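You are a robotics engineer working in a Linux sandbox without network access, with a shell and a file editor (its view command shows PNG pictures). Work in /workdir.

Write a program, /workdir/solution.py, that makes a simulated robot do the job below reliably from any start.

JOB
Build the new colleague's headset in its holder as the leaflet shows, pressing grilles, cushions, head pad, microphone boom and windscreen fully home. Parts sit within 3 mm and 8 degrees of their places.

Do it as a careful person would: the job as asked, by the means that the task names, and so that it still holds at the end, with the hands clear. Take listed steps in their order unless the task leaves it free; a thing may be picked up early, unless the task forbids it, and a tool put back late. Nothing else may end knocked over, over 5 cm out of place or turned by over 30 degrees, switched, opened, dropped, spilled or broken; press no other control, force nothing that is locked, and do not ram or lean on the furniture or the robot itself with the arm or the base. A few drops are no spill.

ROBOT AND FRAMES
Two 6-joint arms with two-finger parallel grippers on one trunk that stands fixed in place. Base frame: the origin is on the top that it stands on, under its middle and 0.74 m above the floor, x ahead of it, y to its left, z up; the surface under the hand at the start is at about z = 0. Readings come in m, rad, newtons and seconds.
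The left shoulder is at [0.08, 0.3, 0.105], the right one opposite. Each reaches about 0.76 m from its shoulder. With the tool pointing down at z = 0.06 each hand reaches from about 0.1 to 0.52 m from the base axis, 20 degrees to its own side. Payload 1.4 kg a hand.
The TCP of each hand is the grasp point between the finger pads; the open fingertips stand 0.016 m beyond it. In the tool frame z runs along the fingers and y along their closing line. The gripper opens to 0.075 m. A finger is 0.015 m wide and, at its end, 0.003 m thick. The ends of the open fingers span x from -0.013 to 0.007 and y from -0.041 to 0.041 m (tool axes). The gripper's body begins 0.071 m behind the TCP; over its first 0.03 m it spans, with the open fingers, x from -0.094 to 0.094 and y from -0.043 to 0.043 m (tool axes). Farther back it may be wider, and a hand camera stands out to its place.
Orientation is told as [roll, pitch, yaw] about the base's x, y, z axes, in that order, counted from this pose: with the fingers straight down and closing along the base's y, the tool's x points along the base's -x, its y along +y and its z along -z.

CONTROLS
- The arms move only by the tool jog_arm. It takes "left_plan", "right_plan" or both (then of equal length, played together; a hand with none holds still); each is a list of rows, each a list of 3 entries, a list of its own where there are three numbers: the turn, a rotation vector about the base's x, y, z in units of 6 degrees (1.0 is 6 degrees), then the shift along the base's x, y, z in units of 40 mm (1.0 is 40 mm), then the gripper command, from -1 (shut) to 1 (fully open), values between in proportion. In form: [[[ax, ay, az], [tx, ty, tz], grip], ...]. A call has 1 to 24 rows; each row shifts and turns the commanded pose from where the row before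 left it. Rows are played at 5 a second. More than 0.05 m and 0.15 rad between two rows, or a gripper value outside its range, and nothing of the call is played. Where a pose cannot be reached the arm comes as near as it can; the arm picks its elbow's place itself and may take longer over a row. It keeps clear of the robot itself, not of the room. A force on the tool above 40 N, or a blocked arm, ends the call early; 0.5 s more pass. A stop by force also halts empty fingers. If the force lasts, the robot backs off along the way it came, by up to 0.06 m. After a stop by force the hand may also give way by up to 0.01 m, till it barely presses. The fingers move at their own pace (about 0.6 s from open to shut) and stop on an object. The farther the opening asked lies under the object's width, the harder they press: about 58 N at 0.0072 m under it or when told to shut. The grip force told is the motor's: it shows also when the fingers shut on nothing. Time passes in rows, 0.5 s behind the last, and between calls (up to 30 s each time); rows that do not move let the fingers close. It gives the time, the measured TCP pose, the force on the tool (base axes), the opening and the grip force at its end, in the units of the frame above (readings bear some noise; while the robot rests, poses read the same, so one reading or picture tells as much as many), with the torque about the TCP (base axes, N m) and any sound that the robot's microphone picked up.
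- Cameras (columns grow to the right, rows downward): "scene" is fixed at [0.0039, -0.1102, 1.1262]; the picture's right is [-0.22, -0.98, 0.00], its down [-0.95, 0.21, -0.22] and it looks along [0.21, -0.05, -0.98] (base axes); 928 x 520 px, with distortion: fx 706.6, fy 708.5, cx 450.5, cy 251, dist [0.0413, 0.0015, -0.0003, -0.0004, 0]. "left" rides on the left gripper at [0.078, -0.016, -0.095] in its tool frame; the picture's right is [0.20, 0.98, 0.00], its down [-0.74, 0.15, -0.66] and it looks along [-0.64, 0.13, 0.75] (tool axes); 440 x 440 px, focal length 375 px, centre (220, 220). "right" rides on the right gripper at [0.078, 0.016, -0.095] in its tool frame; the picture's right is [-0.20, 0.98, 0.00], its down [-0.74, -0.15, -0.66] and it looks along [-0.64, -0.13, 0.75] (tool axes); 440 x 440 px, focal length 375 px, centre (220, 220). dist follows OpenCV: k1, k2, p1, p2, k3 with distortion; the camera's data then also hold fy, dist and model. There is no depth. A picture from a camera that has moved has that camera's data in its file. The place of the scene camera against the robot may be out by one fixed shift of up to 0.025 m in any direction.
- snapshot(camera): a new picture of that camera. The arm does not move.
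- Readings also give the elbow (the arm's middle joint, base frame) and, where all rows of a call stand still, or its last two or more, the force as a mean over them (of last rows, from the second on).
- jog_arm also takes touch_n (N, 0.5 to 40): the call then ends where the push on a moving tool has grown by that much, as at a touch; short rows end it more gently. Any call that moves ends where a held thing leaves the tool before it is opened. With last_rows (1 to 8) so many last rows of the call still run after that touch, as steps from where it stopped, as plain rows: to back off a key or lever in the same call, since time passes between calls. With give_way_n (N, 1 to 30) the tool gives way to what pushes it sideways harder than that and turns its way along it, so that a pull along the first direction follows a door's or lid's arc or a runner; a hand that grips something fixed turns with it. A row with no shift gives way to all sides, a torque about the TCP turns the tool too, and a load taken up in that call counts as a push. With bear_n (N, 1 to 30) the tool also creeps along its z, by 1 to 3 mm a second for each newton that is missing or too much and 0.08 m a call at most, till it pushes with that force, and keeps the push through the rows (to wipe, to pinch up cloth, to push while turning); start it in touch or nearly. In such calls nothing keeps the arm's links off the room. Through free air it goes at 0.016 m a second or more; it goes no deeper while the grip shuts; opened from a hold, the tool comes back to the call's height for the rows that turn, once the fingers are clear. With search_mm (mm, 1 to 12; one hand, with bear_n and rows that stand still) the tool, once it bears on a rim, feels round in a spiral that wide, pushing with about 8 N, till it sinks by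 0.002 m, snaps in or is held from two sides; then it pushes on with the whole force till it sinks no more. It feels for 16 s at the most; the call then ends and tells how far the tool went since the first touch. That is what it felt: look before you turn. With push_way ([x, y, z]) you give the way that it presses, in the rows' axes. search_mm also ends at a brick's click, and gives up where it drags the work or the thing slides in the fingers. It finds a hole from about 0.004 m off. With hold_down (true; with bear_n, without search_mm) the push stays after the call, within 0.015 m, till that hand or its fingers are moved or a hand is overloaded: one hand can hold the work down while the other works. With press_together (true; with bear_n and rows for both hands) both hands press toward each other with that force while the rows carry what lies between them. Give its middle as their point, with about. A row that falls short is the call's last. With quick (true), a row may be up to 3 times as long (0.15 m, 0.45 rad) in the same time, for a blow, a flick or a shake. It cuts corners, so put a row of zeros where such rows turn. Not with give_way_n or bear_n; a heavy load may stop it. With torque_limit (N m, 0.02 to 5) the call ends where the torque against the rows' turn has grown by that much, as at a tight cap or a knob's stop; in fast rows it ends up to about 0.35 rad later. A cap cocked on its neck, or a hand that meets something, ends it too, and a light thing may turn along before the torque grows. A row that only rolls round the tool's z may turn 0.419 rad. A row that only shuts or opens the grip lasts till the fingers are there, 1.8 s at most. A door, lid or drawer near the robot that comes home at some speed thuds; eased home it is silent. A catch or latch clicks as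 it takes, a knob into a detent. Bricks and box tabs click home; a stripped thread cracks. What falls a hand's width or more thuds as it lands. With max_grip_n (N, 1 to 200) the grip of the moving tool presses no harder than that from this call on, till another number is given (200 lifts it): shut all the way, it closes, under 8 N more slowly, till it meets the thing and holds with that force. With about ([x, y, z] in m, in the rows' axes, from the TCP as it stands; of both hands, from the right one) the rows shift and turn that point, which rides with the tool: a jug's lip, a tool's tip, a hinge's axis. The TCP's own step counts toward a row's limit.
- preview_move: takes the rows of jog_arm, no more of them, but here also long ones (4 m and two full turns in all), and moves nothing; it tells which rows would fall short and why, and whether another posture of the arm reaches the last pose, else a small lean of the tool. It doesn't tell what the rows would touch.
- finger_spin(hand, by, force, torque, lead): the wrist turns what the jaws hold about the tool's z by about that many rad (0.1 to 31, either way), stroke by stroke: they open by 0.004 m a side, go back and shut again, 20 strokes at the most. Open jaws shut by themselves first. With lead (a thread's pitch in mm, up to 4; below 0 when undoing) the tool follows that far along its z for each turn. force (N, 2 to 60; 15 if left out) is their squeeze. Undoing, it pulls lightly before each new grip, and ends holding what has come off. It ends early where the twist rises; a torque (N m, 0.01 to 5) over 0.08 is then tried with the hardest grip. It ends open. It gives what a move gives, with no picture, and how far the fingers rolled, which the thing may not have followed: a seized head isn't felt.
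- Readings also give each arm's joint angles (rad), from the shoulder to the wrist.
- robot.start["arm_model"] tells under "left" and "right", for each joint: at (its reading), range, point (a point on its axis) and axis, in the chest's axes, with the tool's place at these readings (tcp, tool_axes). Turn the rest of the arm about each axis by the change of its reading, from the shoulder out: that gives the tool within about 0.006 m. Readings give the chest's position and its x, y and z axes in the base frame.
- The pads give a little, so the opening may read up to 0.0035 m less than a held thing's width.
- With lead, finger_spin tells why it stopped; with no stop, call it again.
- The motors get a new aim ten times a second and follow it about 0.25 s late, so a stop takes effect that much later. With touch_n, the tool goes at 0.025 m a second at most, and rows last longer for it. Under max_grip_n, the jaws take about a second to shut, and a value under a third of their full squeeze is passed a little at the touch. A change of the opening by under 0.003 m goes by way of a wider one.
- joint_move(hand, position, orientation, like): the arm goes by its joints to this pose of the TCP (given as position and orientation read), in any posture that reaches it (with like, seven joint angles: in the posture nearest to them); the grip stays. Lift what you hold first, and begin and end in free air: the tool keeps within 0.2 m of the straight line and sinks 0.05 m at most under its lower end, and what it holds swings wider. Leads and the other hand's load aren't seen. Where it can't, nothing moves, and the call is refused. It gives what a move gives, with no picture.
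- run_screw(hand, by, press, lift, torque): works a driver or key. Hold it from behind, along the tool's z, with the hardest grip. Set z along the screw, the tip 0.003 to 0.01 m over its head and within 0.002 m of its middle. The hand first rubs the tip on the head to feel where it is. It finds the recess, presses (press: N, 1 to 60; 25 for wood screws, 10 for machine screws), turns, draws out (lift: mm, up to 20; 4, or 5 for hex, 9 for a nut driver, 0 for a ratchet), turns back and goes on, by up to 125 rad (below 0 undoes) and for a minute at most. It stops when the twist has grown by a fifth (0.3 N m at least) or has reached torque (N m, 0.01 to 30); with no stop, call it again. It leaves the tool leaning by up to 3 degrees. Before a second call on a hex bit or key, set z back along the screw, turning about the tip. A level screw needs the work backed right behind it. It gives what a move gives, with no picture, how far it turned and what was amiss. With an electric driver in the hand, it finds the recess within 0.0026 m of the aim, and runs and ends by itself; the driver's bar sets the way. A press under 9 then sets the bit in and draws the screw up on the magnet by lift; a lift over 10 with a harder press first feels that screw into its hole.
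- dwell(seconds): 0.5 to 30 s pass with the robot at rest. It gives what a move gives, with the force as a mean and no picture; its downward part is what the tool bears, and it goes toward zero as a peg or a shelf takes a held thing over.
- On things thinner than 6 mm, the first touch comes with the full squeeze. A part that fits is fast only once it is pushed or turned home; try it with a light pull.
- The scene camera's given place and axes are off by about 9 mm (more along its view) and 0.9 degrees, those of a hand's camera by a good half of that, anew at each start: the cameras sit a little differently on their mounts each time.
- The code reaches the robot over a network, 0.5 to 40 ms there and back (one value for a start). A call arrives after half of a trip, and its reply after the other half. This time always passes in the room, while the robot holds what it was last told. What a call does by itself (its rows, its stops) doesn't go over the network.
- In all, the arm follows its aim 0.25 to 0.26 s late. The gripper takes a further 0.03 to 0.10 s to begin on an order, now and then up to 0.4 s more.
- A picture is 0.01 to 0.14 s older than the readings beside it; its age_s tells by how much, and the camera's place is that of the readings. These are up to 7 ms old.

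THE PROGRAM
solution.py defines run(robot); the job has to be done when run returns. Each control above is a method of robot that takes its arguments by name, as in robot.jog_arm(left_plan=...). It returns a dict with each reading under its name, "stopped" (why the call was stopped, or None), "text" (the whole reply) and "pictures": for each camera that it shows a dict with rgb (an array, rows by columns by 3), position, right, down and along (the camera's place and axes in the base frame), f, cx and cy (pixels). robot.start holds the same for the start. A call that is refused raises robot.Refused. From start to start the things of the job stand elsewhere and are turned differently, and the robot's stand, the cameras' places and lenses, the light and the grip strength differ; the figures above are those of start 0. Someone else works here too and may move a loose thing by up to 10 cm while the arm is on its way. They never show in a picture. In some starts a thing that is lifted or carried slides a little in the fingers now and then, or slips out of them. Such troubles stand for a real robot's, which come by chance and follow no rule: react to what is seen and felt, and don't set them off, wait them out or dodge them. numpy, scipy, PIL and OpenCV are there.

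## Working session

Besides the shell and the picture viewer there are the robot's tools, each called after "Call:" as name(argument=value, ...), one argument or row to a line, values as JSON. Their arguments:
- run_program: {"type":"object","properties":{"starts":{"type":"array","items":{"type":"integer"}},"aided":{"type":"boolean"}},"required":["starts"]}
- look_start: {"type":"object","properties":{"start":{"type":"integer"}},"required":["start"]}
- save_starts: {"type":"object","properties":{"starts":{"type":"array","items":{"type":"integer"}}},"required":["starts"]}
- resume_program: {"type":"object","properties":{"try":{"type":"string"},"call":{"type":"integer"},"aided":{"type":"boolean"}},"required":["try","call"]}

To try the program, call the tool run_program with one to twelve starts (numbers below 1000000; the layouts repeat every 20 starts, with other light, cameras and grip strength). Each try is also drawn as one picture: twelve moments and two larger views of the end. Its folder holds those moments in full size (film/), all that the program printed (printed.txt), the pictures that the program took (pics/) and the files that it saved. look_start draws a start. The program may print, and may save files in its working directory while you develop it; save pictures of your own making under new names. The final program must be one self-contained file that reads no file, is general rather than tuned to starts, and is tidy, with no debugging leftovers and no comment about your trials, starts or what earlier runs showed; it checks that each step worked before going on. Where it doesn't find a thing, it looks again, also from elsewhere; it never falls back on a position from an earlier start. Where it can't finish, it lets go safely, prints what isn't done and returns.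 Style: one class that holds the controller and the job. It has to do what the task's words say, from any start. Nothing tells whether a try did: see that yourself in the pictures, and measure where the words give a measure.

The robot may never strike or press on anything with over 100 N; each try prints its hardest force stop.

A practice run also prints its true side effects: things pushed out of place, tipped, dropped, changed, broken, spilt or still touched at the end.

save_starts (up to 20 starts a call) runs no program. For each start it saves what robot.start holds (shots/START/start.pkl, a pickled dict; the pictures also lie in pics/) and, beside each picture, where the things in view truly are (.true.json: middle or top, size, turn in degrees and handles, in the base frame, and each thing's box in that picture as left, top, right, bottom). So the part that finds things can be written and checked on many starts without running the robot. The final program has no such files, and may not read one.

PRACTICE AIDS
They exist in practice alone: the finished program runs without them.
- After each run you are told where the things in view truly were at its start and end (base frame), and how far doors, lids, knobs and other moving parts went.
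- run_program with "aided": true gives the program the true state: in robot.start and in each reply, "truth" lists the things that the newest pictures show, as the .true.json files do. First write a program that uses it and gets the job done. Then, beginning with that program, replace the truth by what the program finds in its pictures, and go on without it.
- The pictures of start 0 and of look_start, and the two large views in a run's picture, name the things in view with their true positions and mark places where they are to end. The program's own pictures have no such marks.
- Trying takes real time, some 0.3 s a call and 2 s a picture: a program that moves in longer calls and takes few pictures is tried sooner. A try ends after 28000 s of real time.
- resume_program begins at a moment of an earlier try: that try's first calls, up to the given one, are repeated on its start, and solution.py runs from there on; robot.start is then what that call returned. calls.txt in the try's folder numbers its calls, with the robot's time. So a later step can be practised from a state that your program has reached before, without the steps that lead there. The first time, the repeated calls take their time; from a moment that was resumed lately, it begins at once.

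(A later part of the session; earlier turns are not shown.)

View /workdir/v/ends.png

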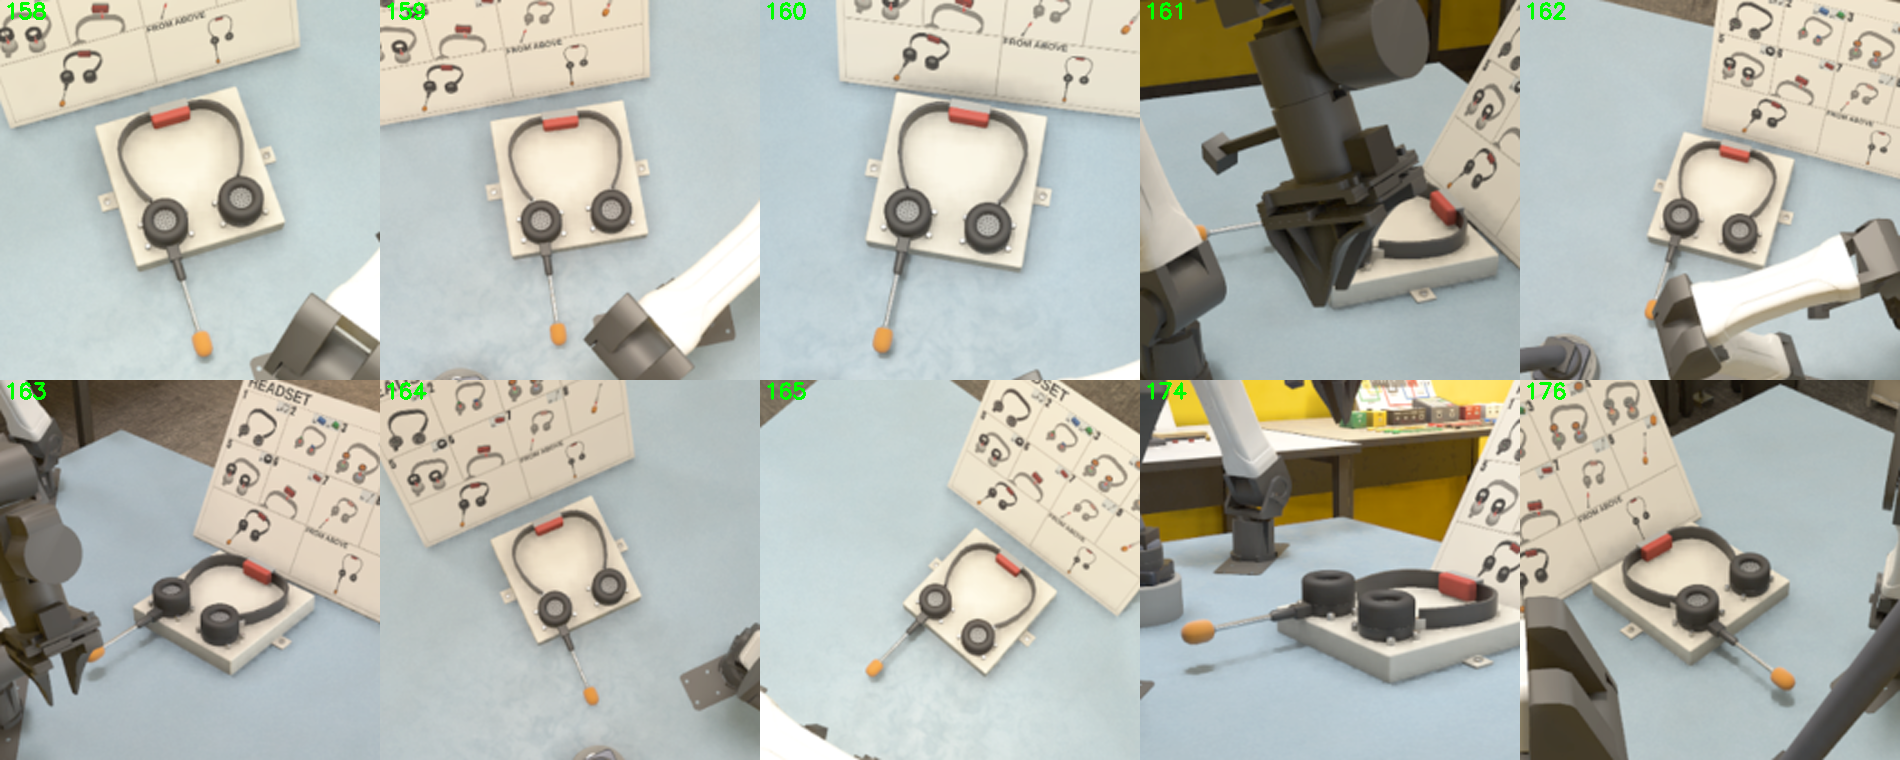

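View /workdir/v/p160.png

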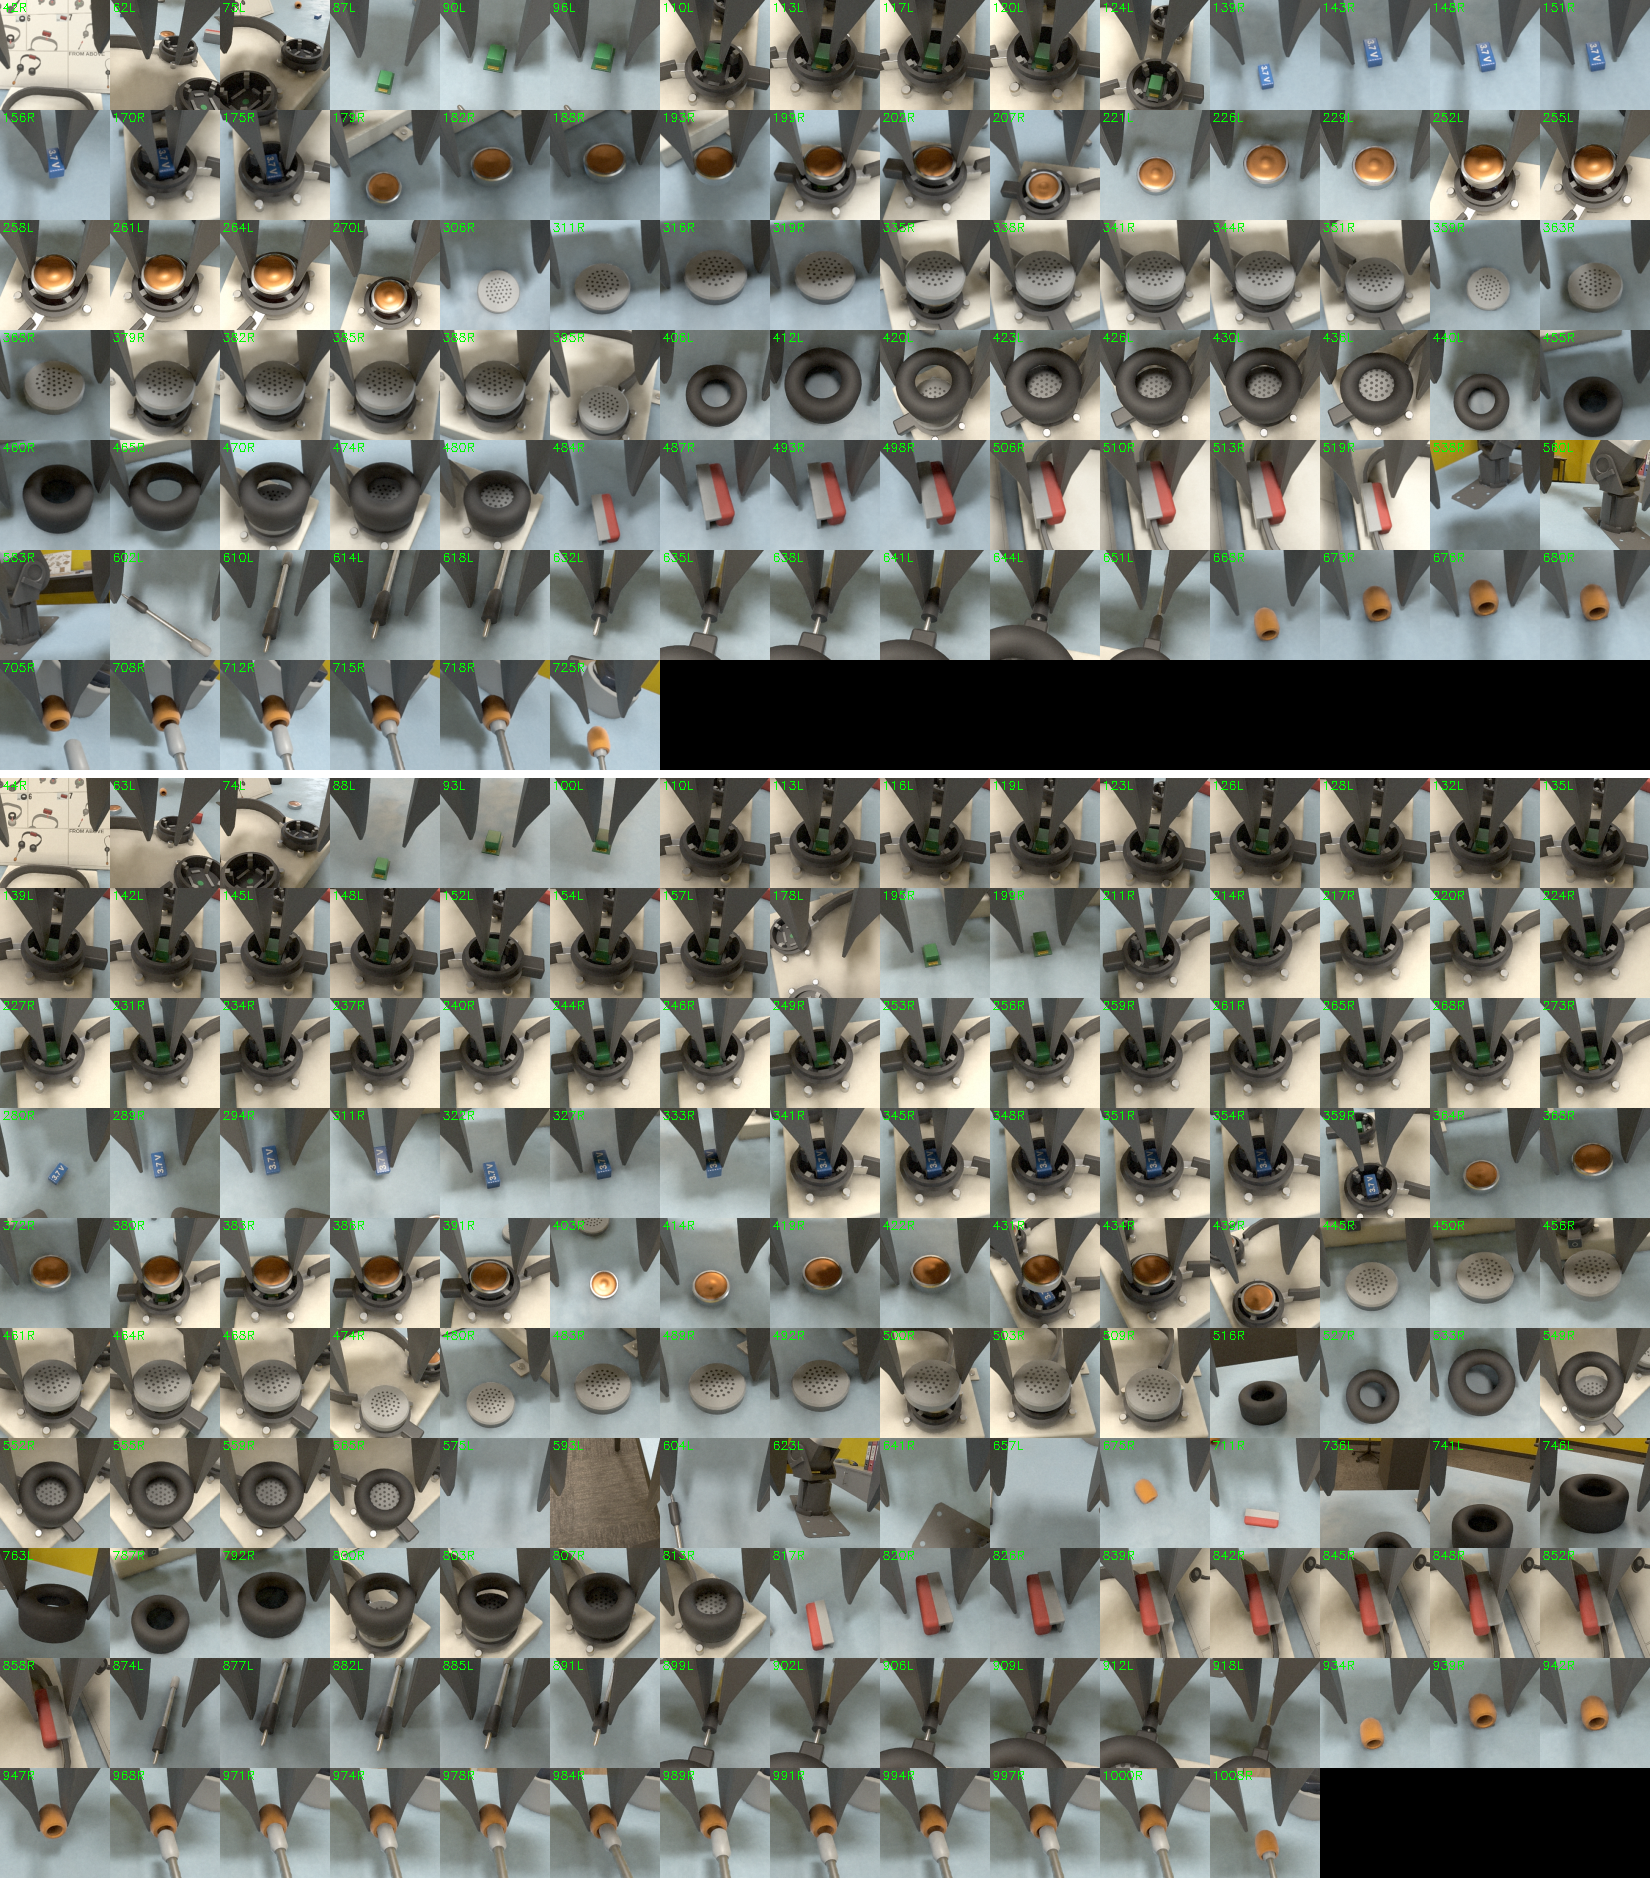

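View /workdir/v/p162.png

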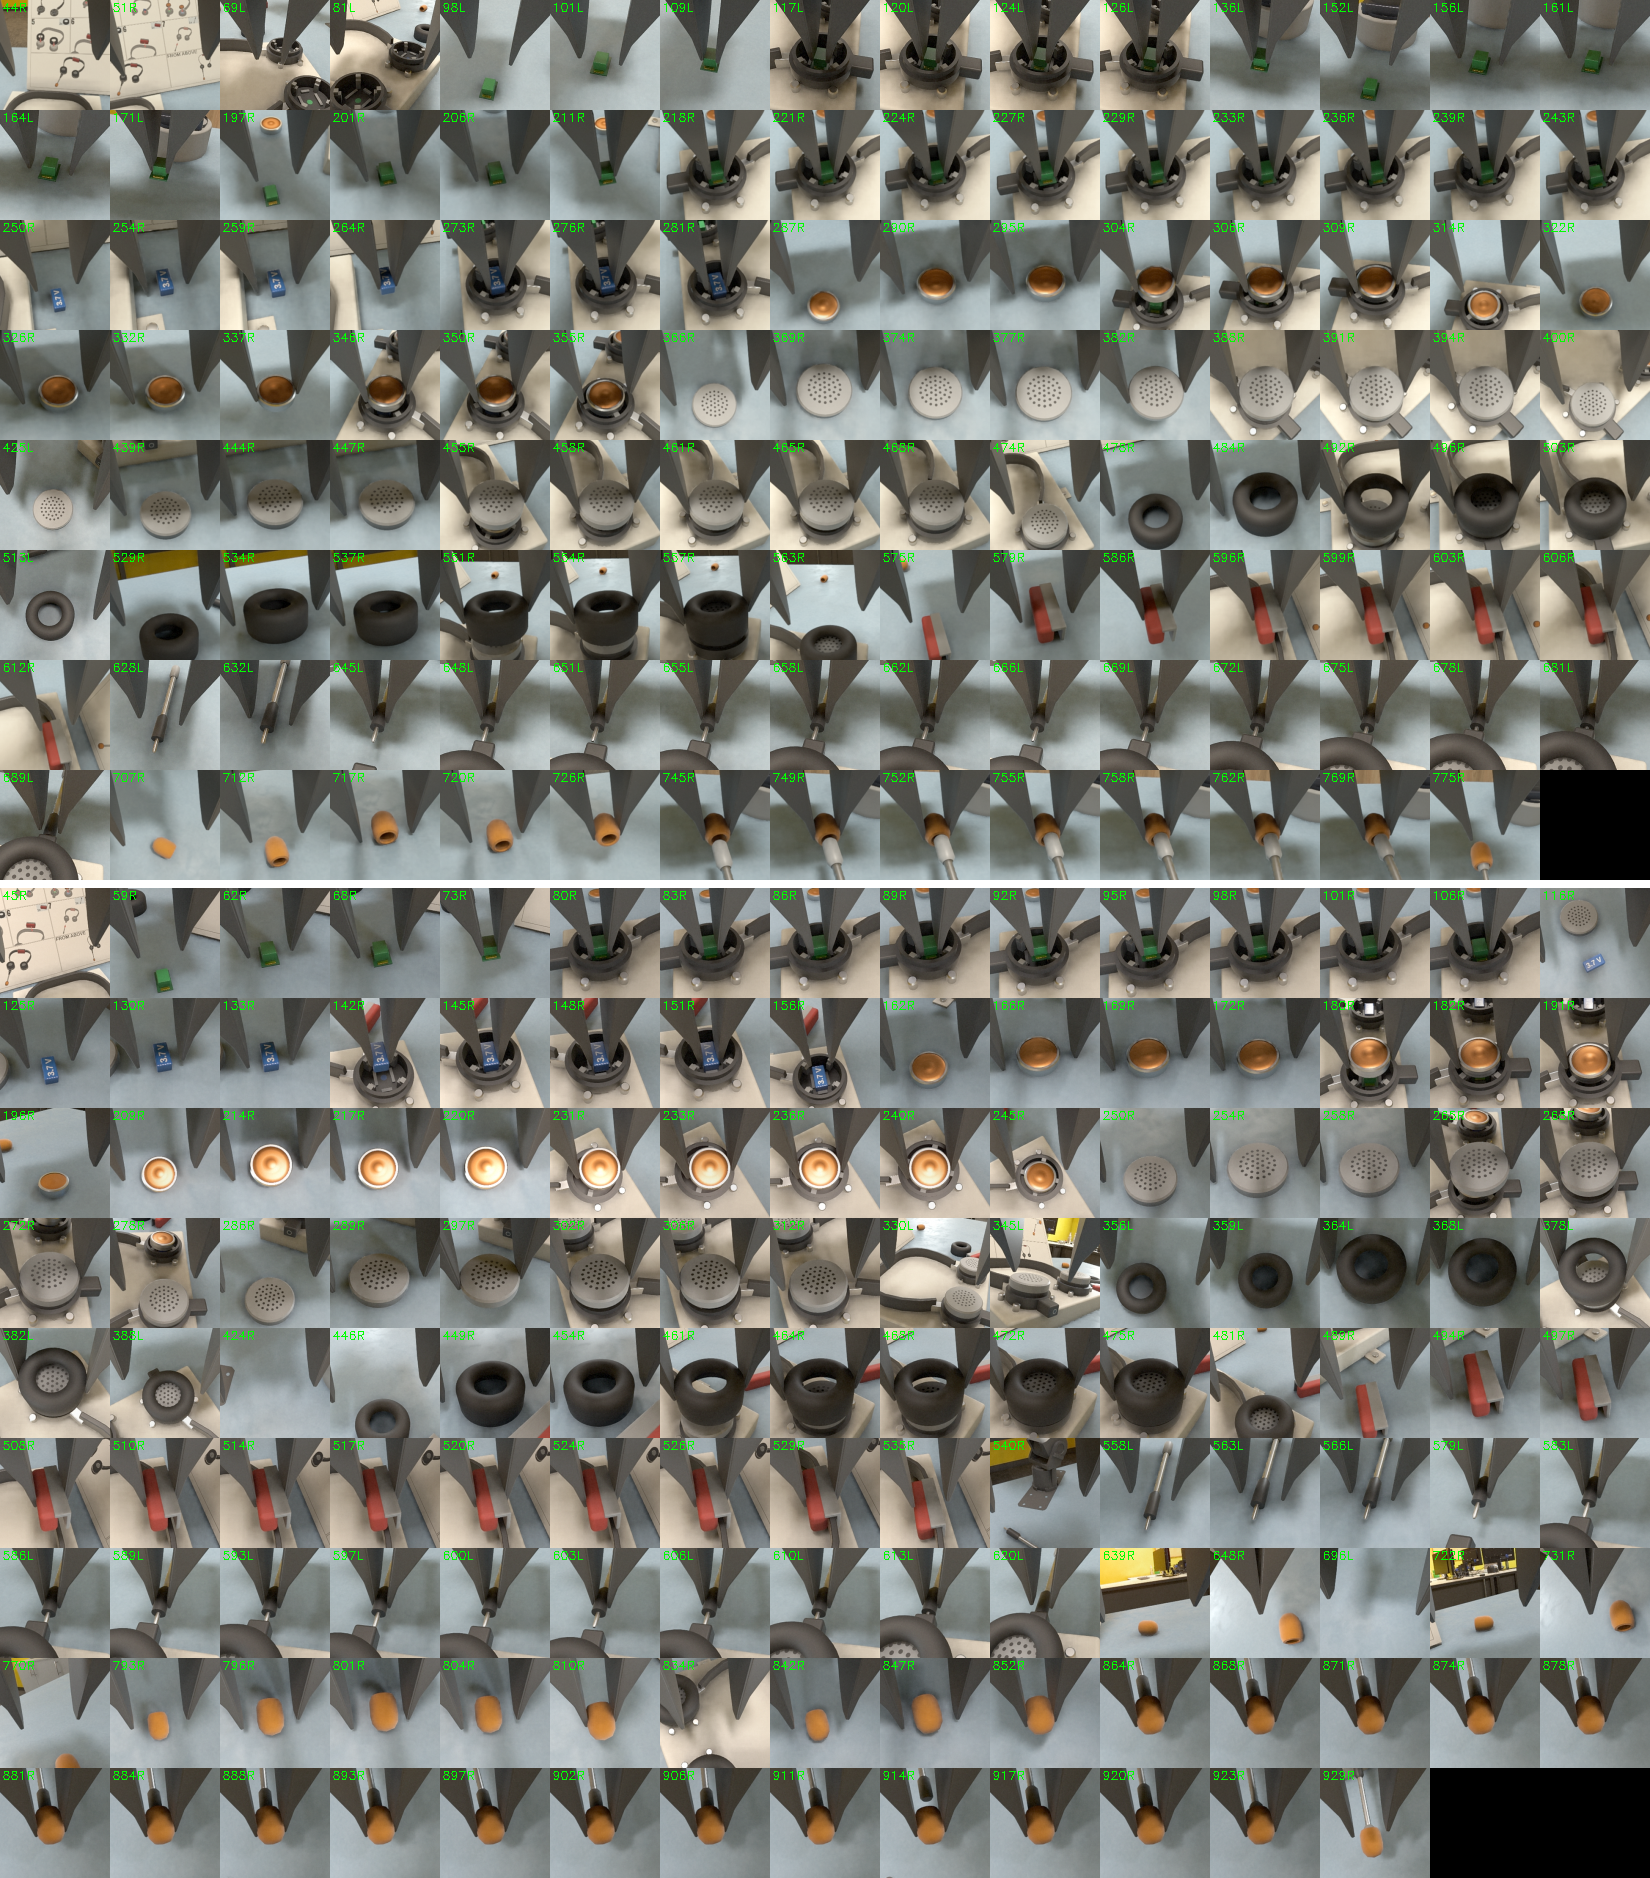

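View /workdir/v/p158.png

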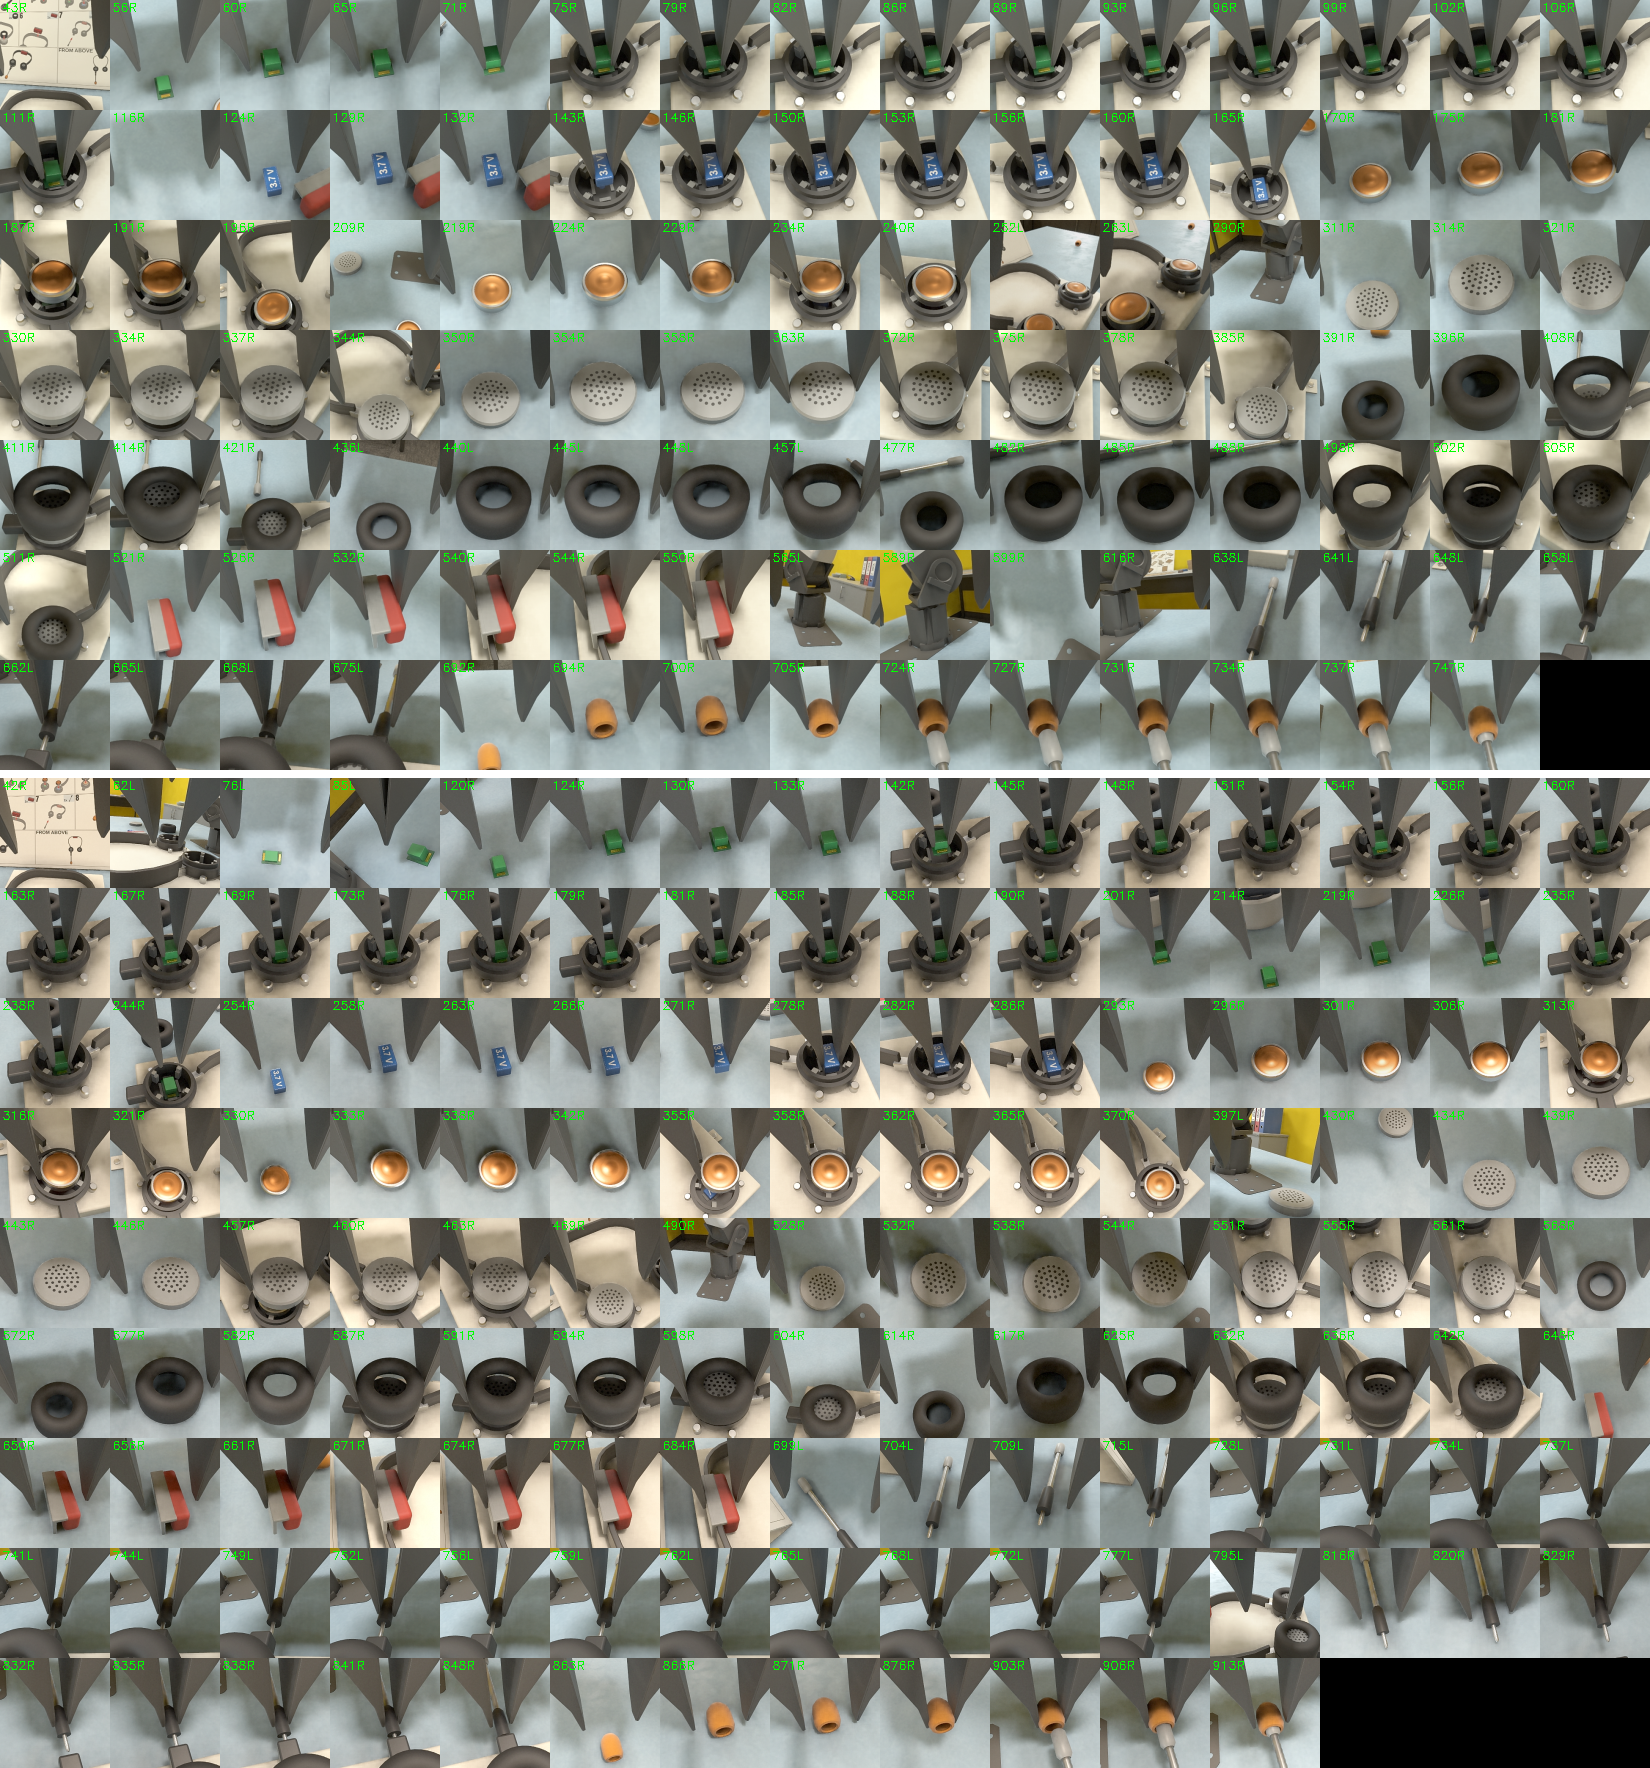

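View /workdir/v/p164.png

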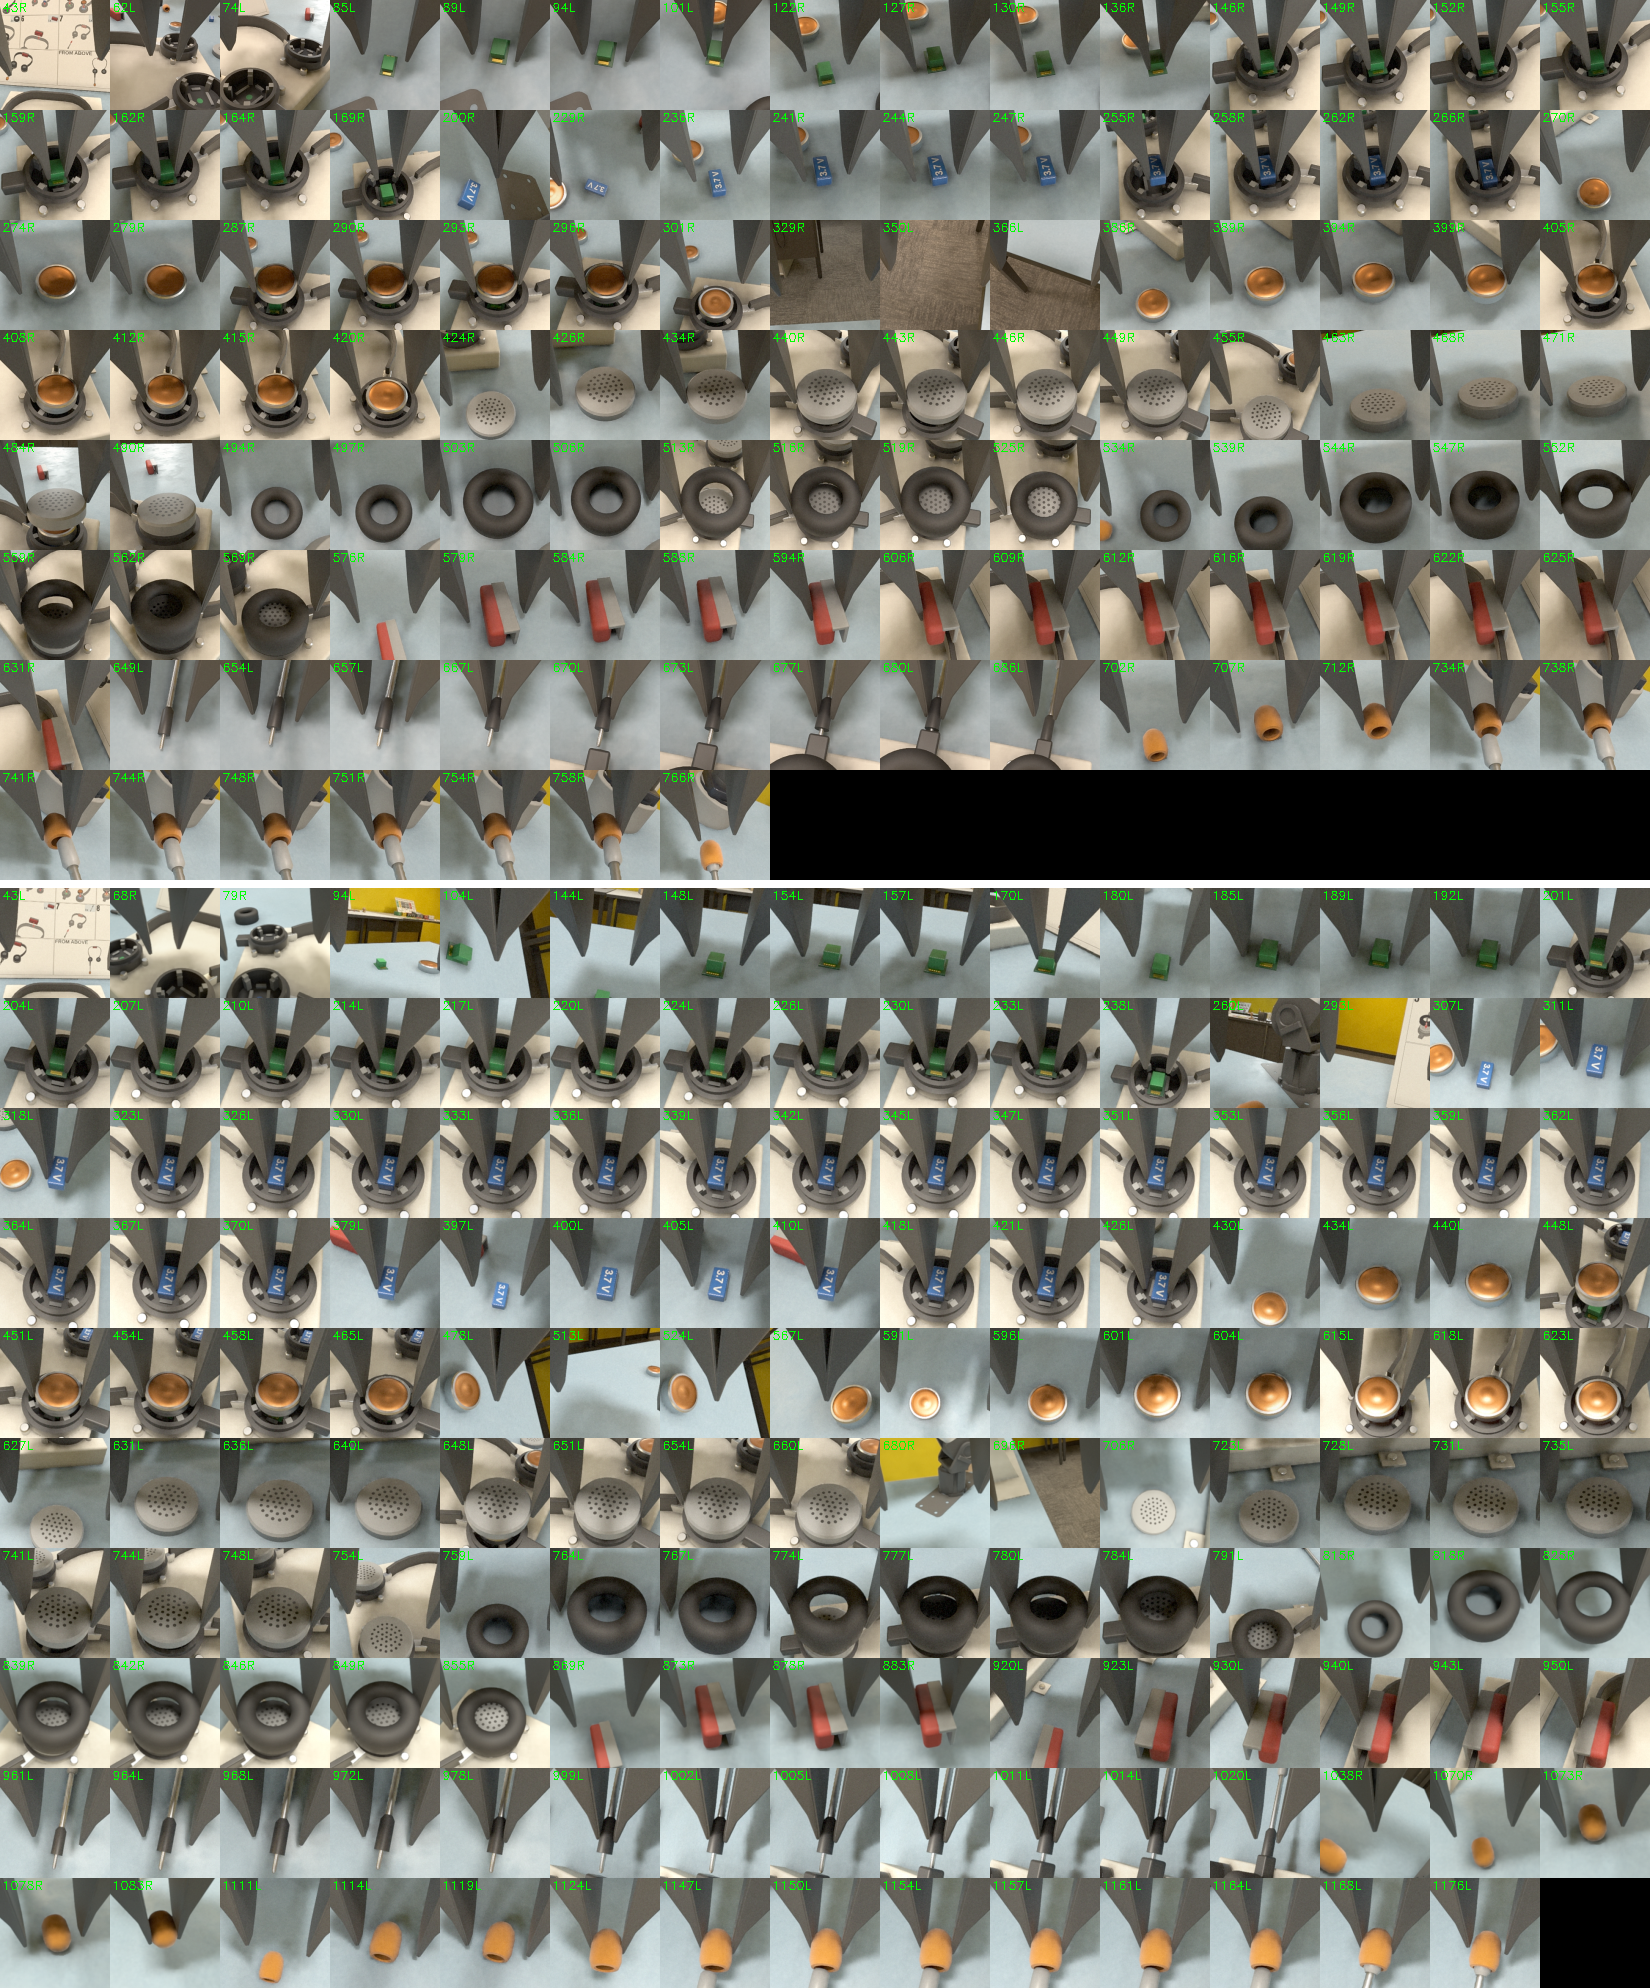

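View /workdir/v/p174.png

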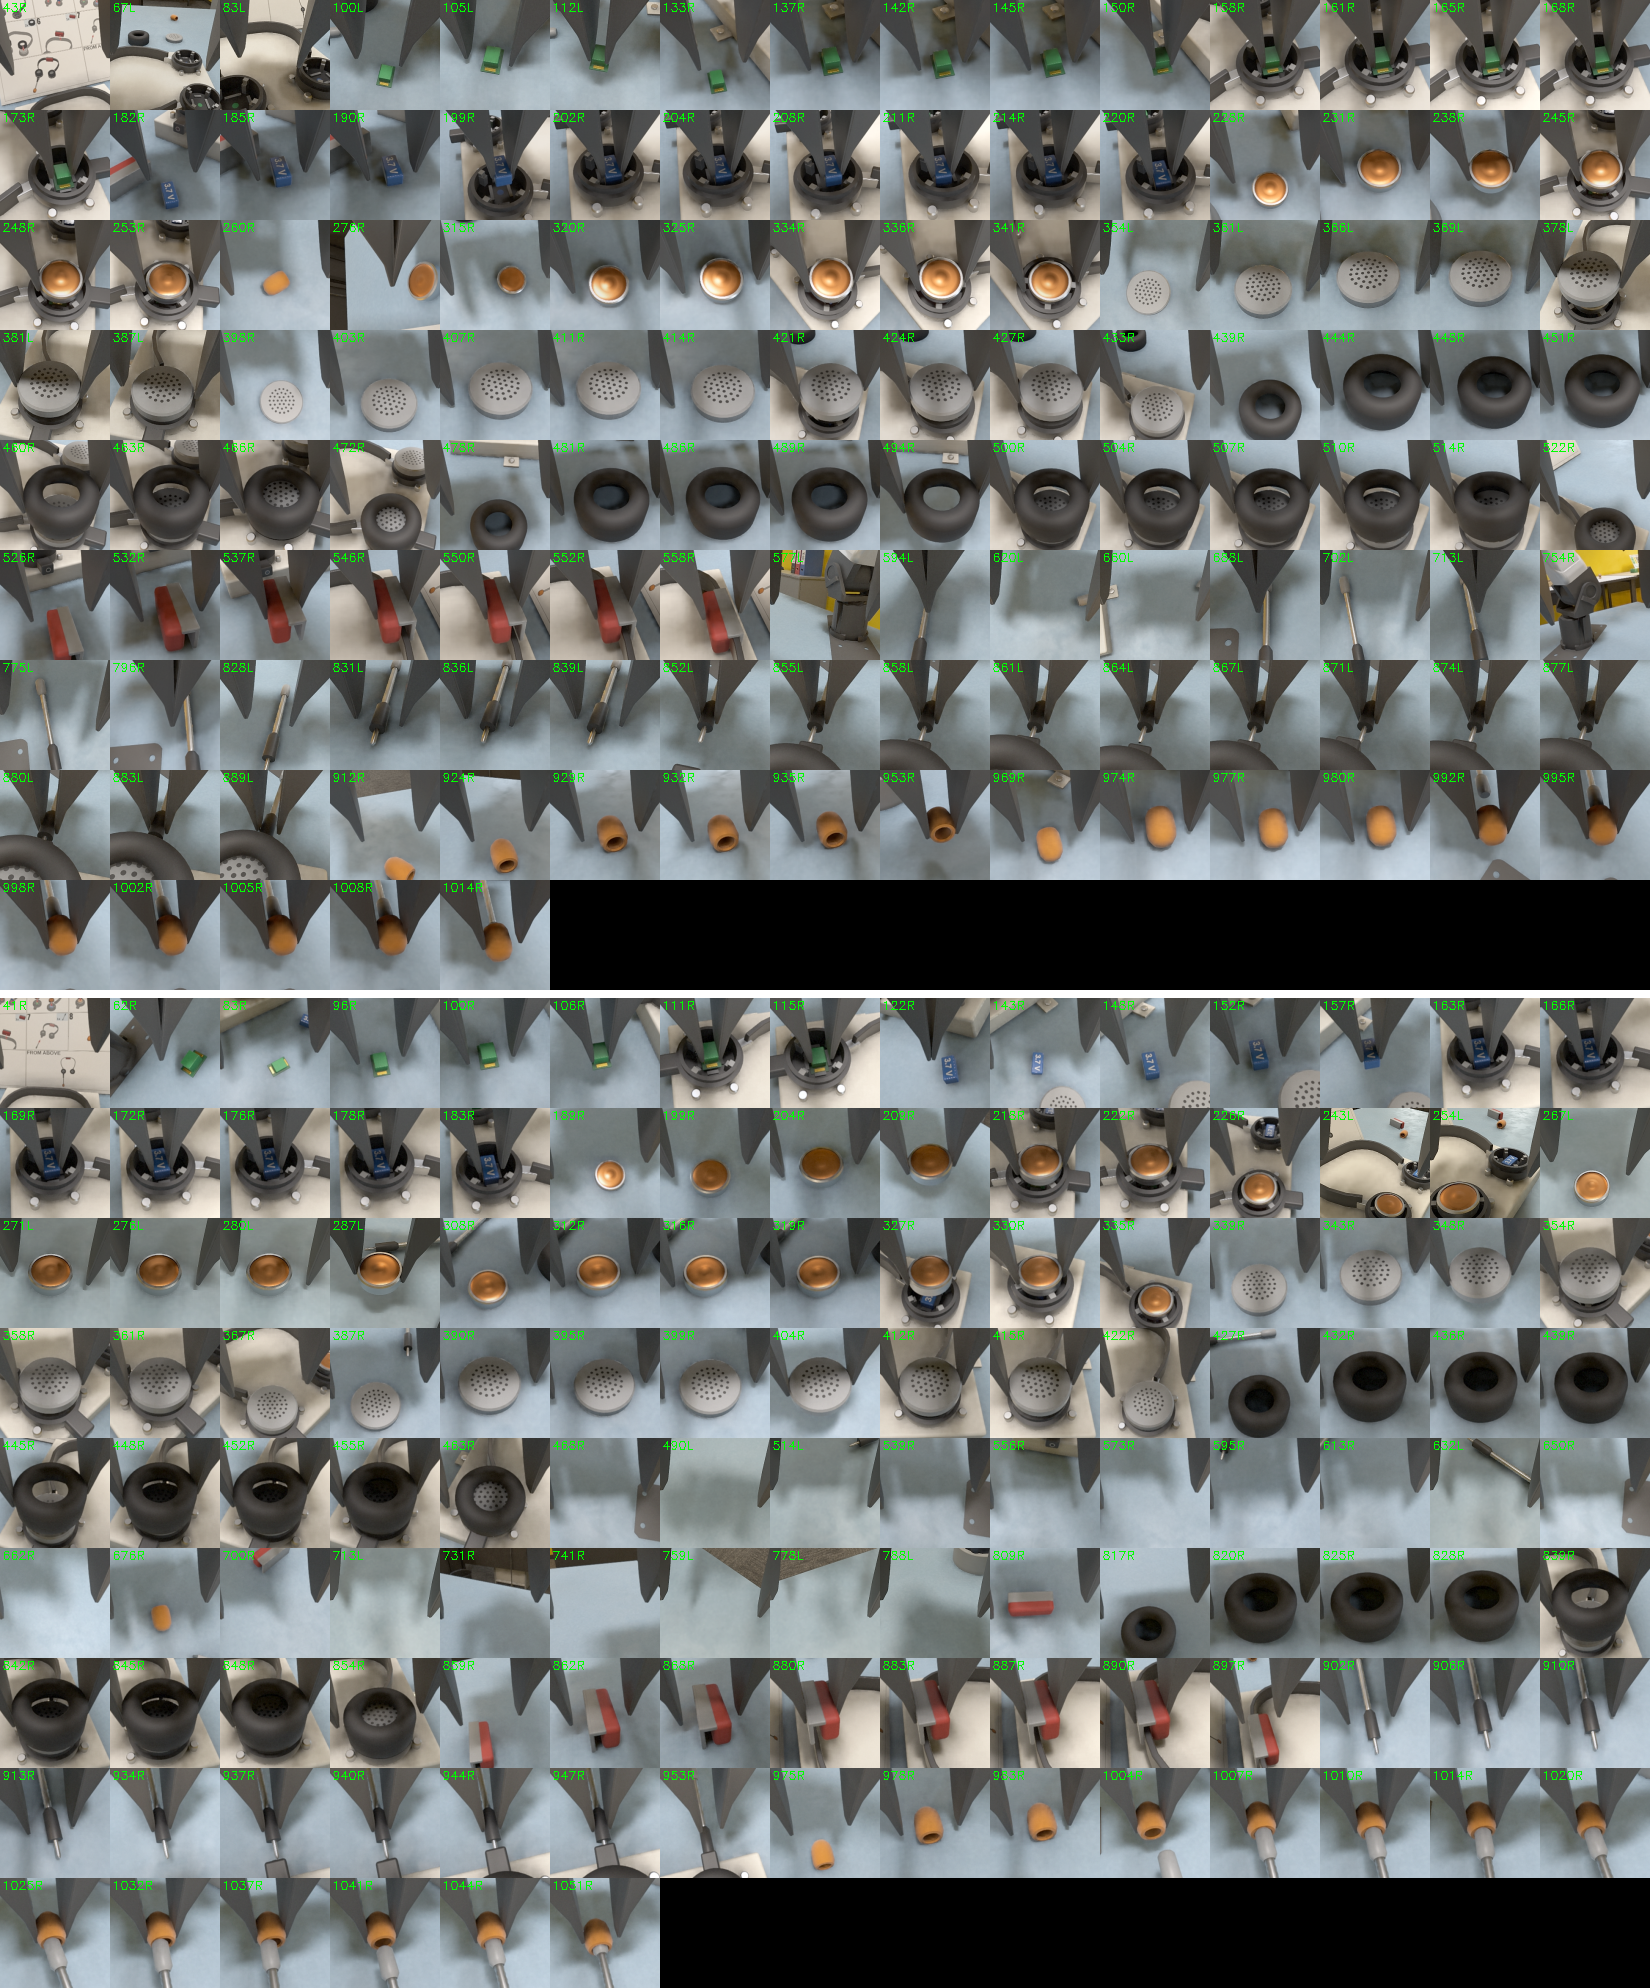

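```bash
cd /workdir && cmp solution.py headset066.py && echo same && grep -n -i "#.*\(trial\|debug\|todo\|start [0-9]\|run [0-9]\)" solution.py; grep -n "open(\|truth\|imwrite\|sys\.\|os\." solution.py; wc -l solution.py
```

```text
same
2124 solution.py
```

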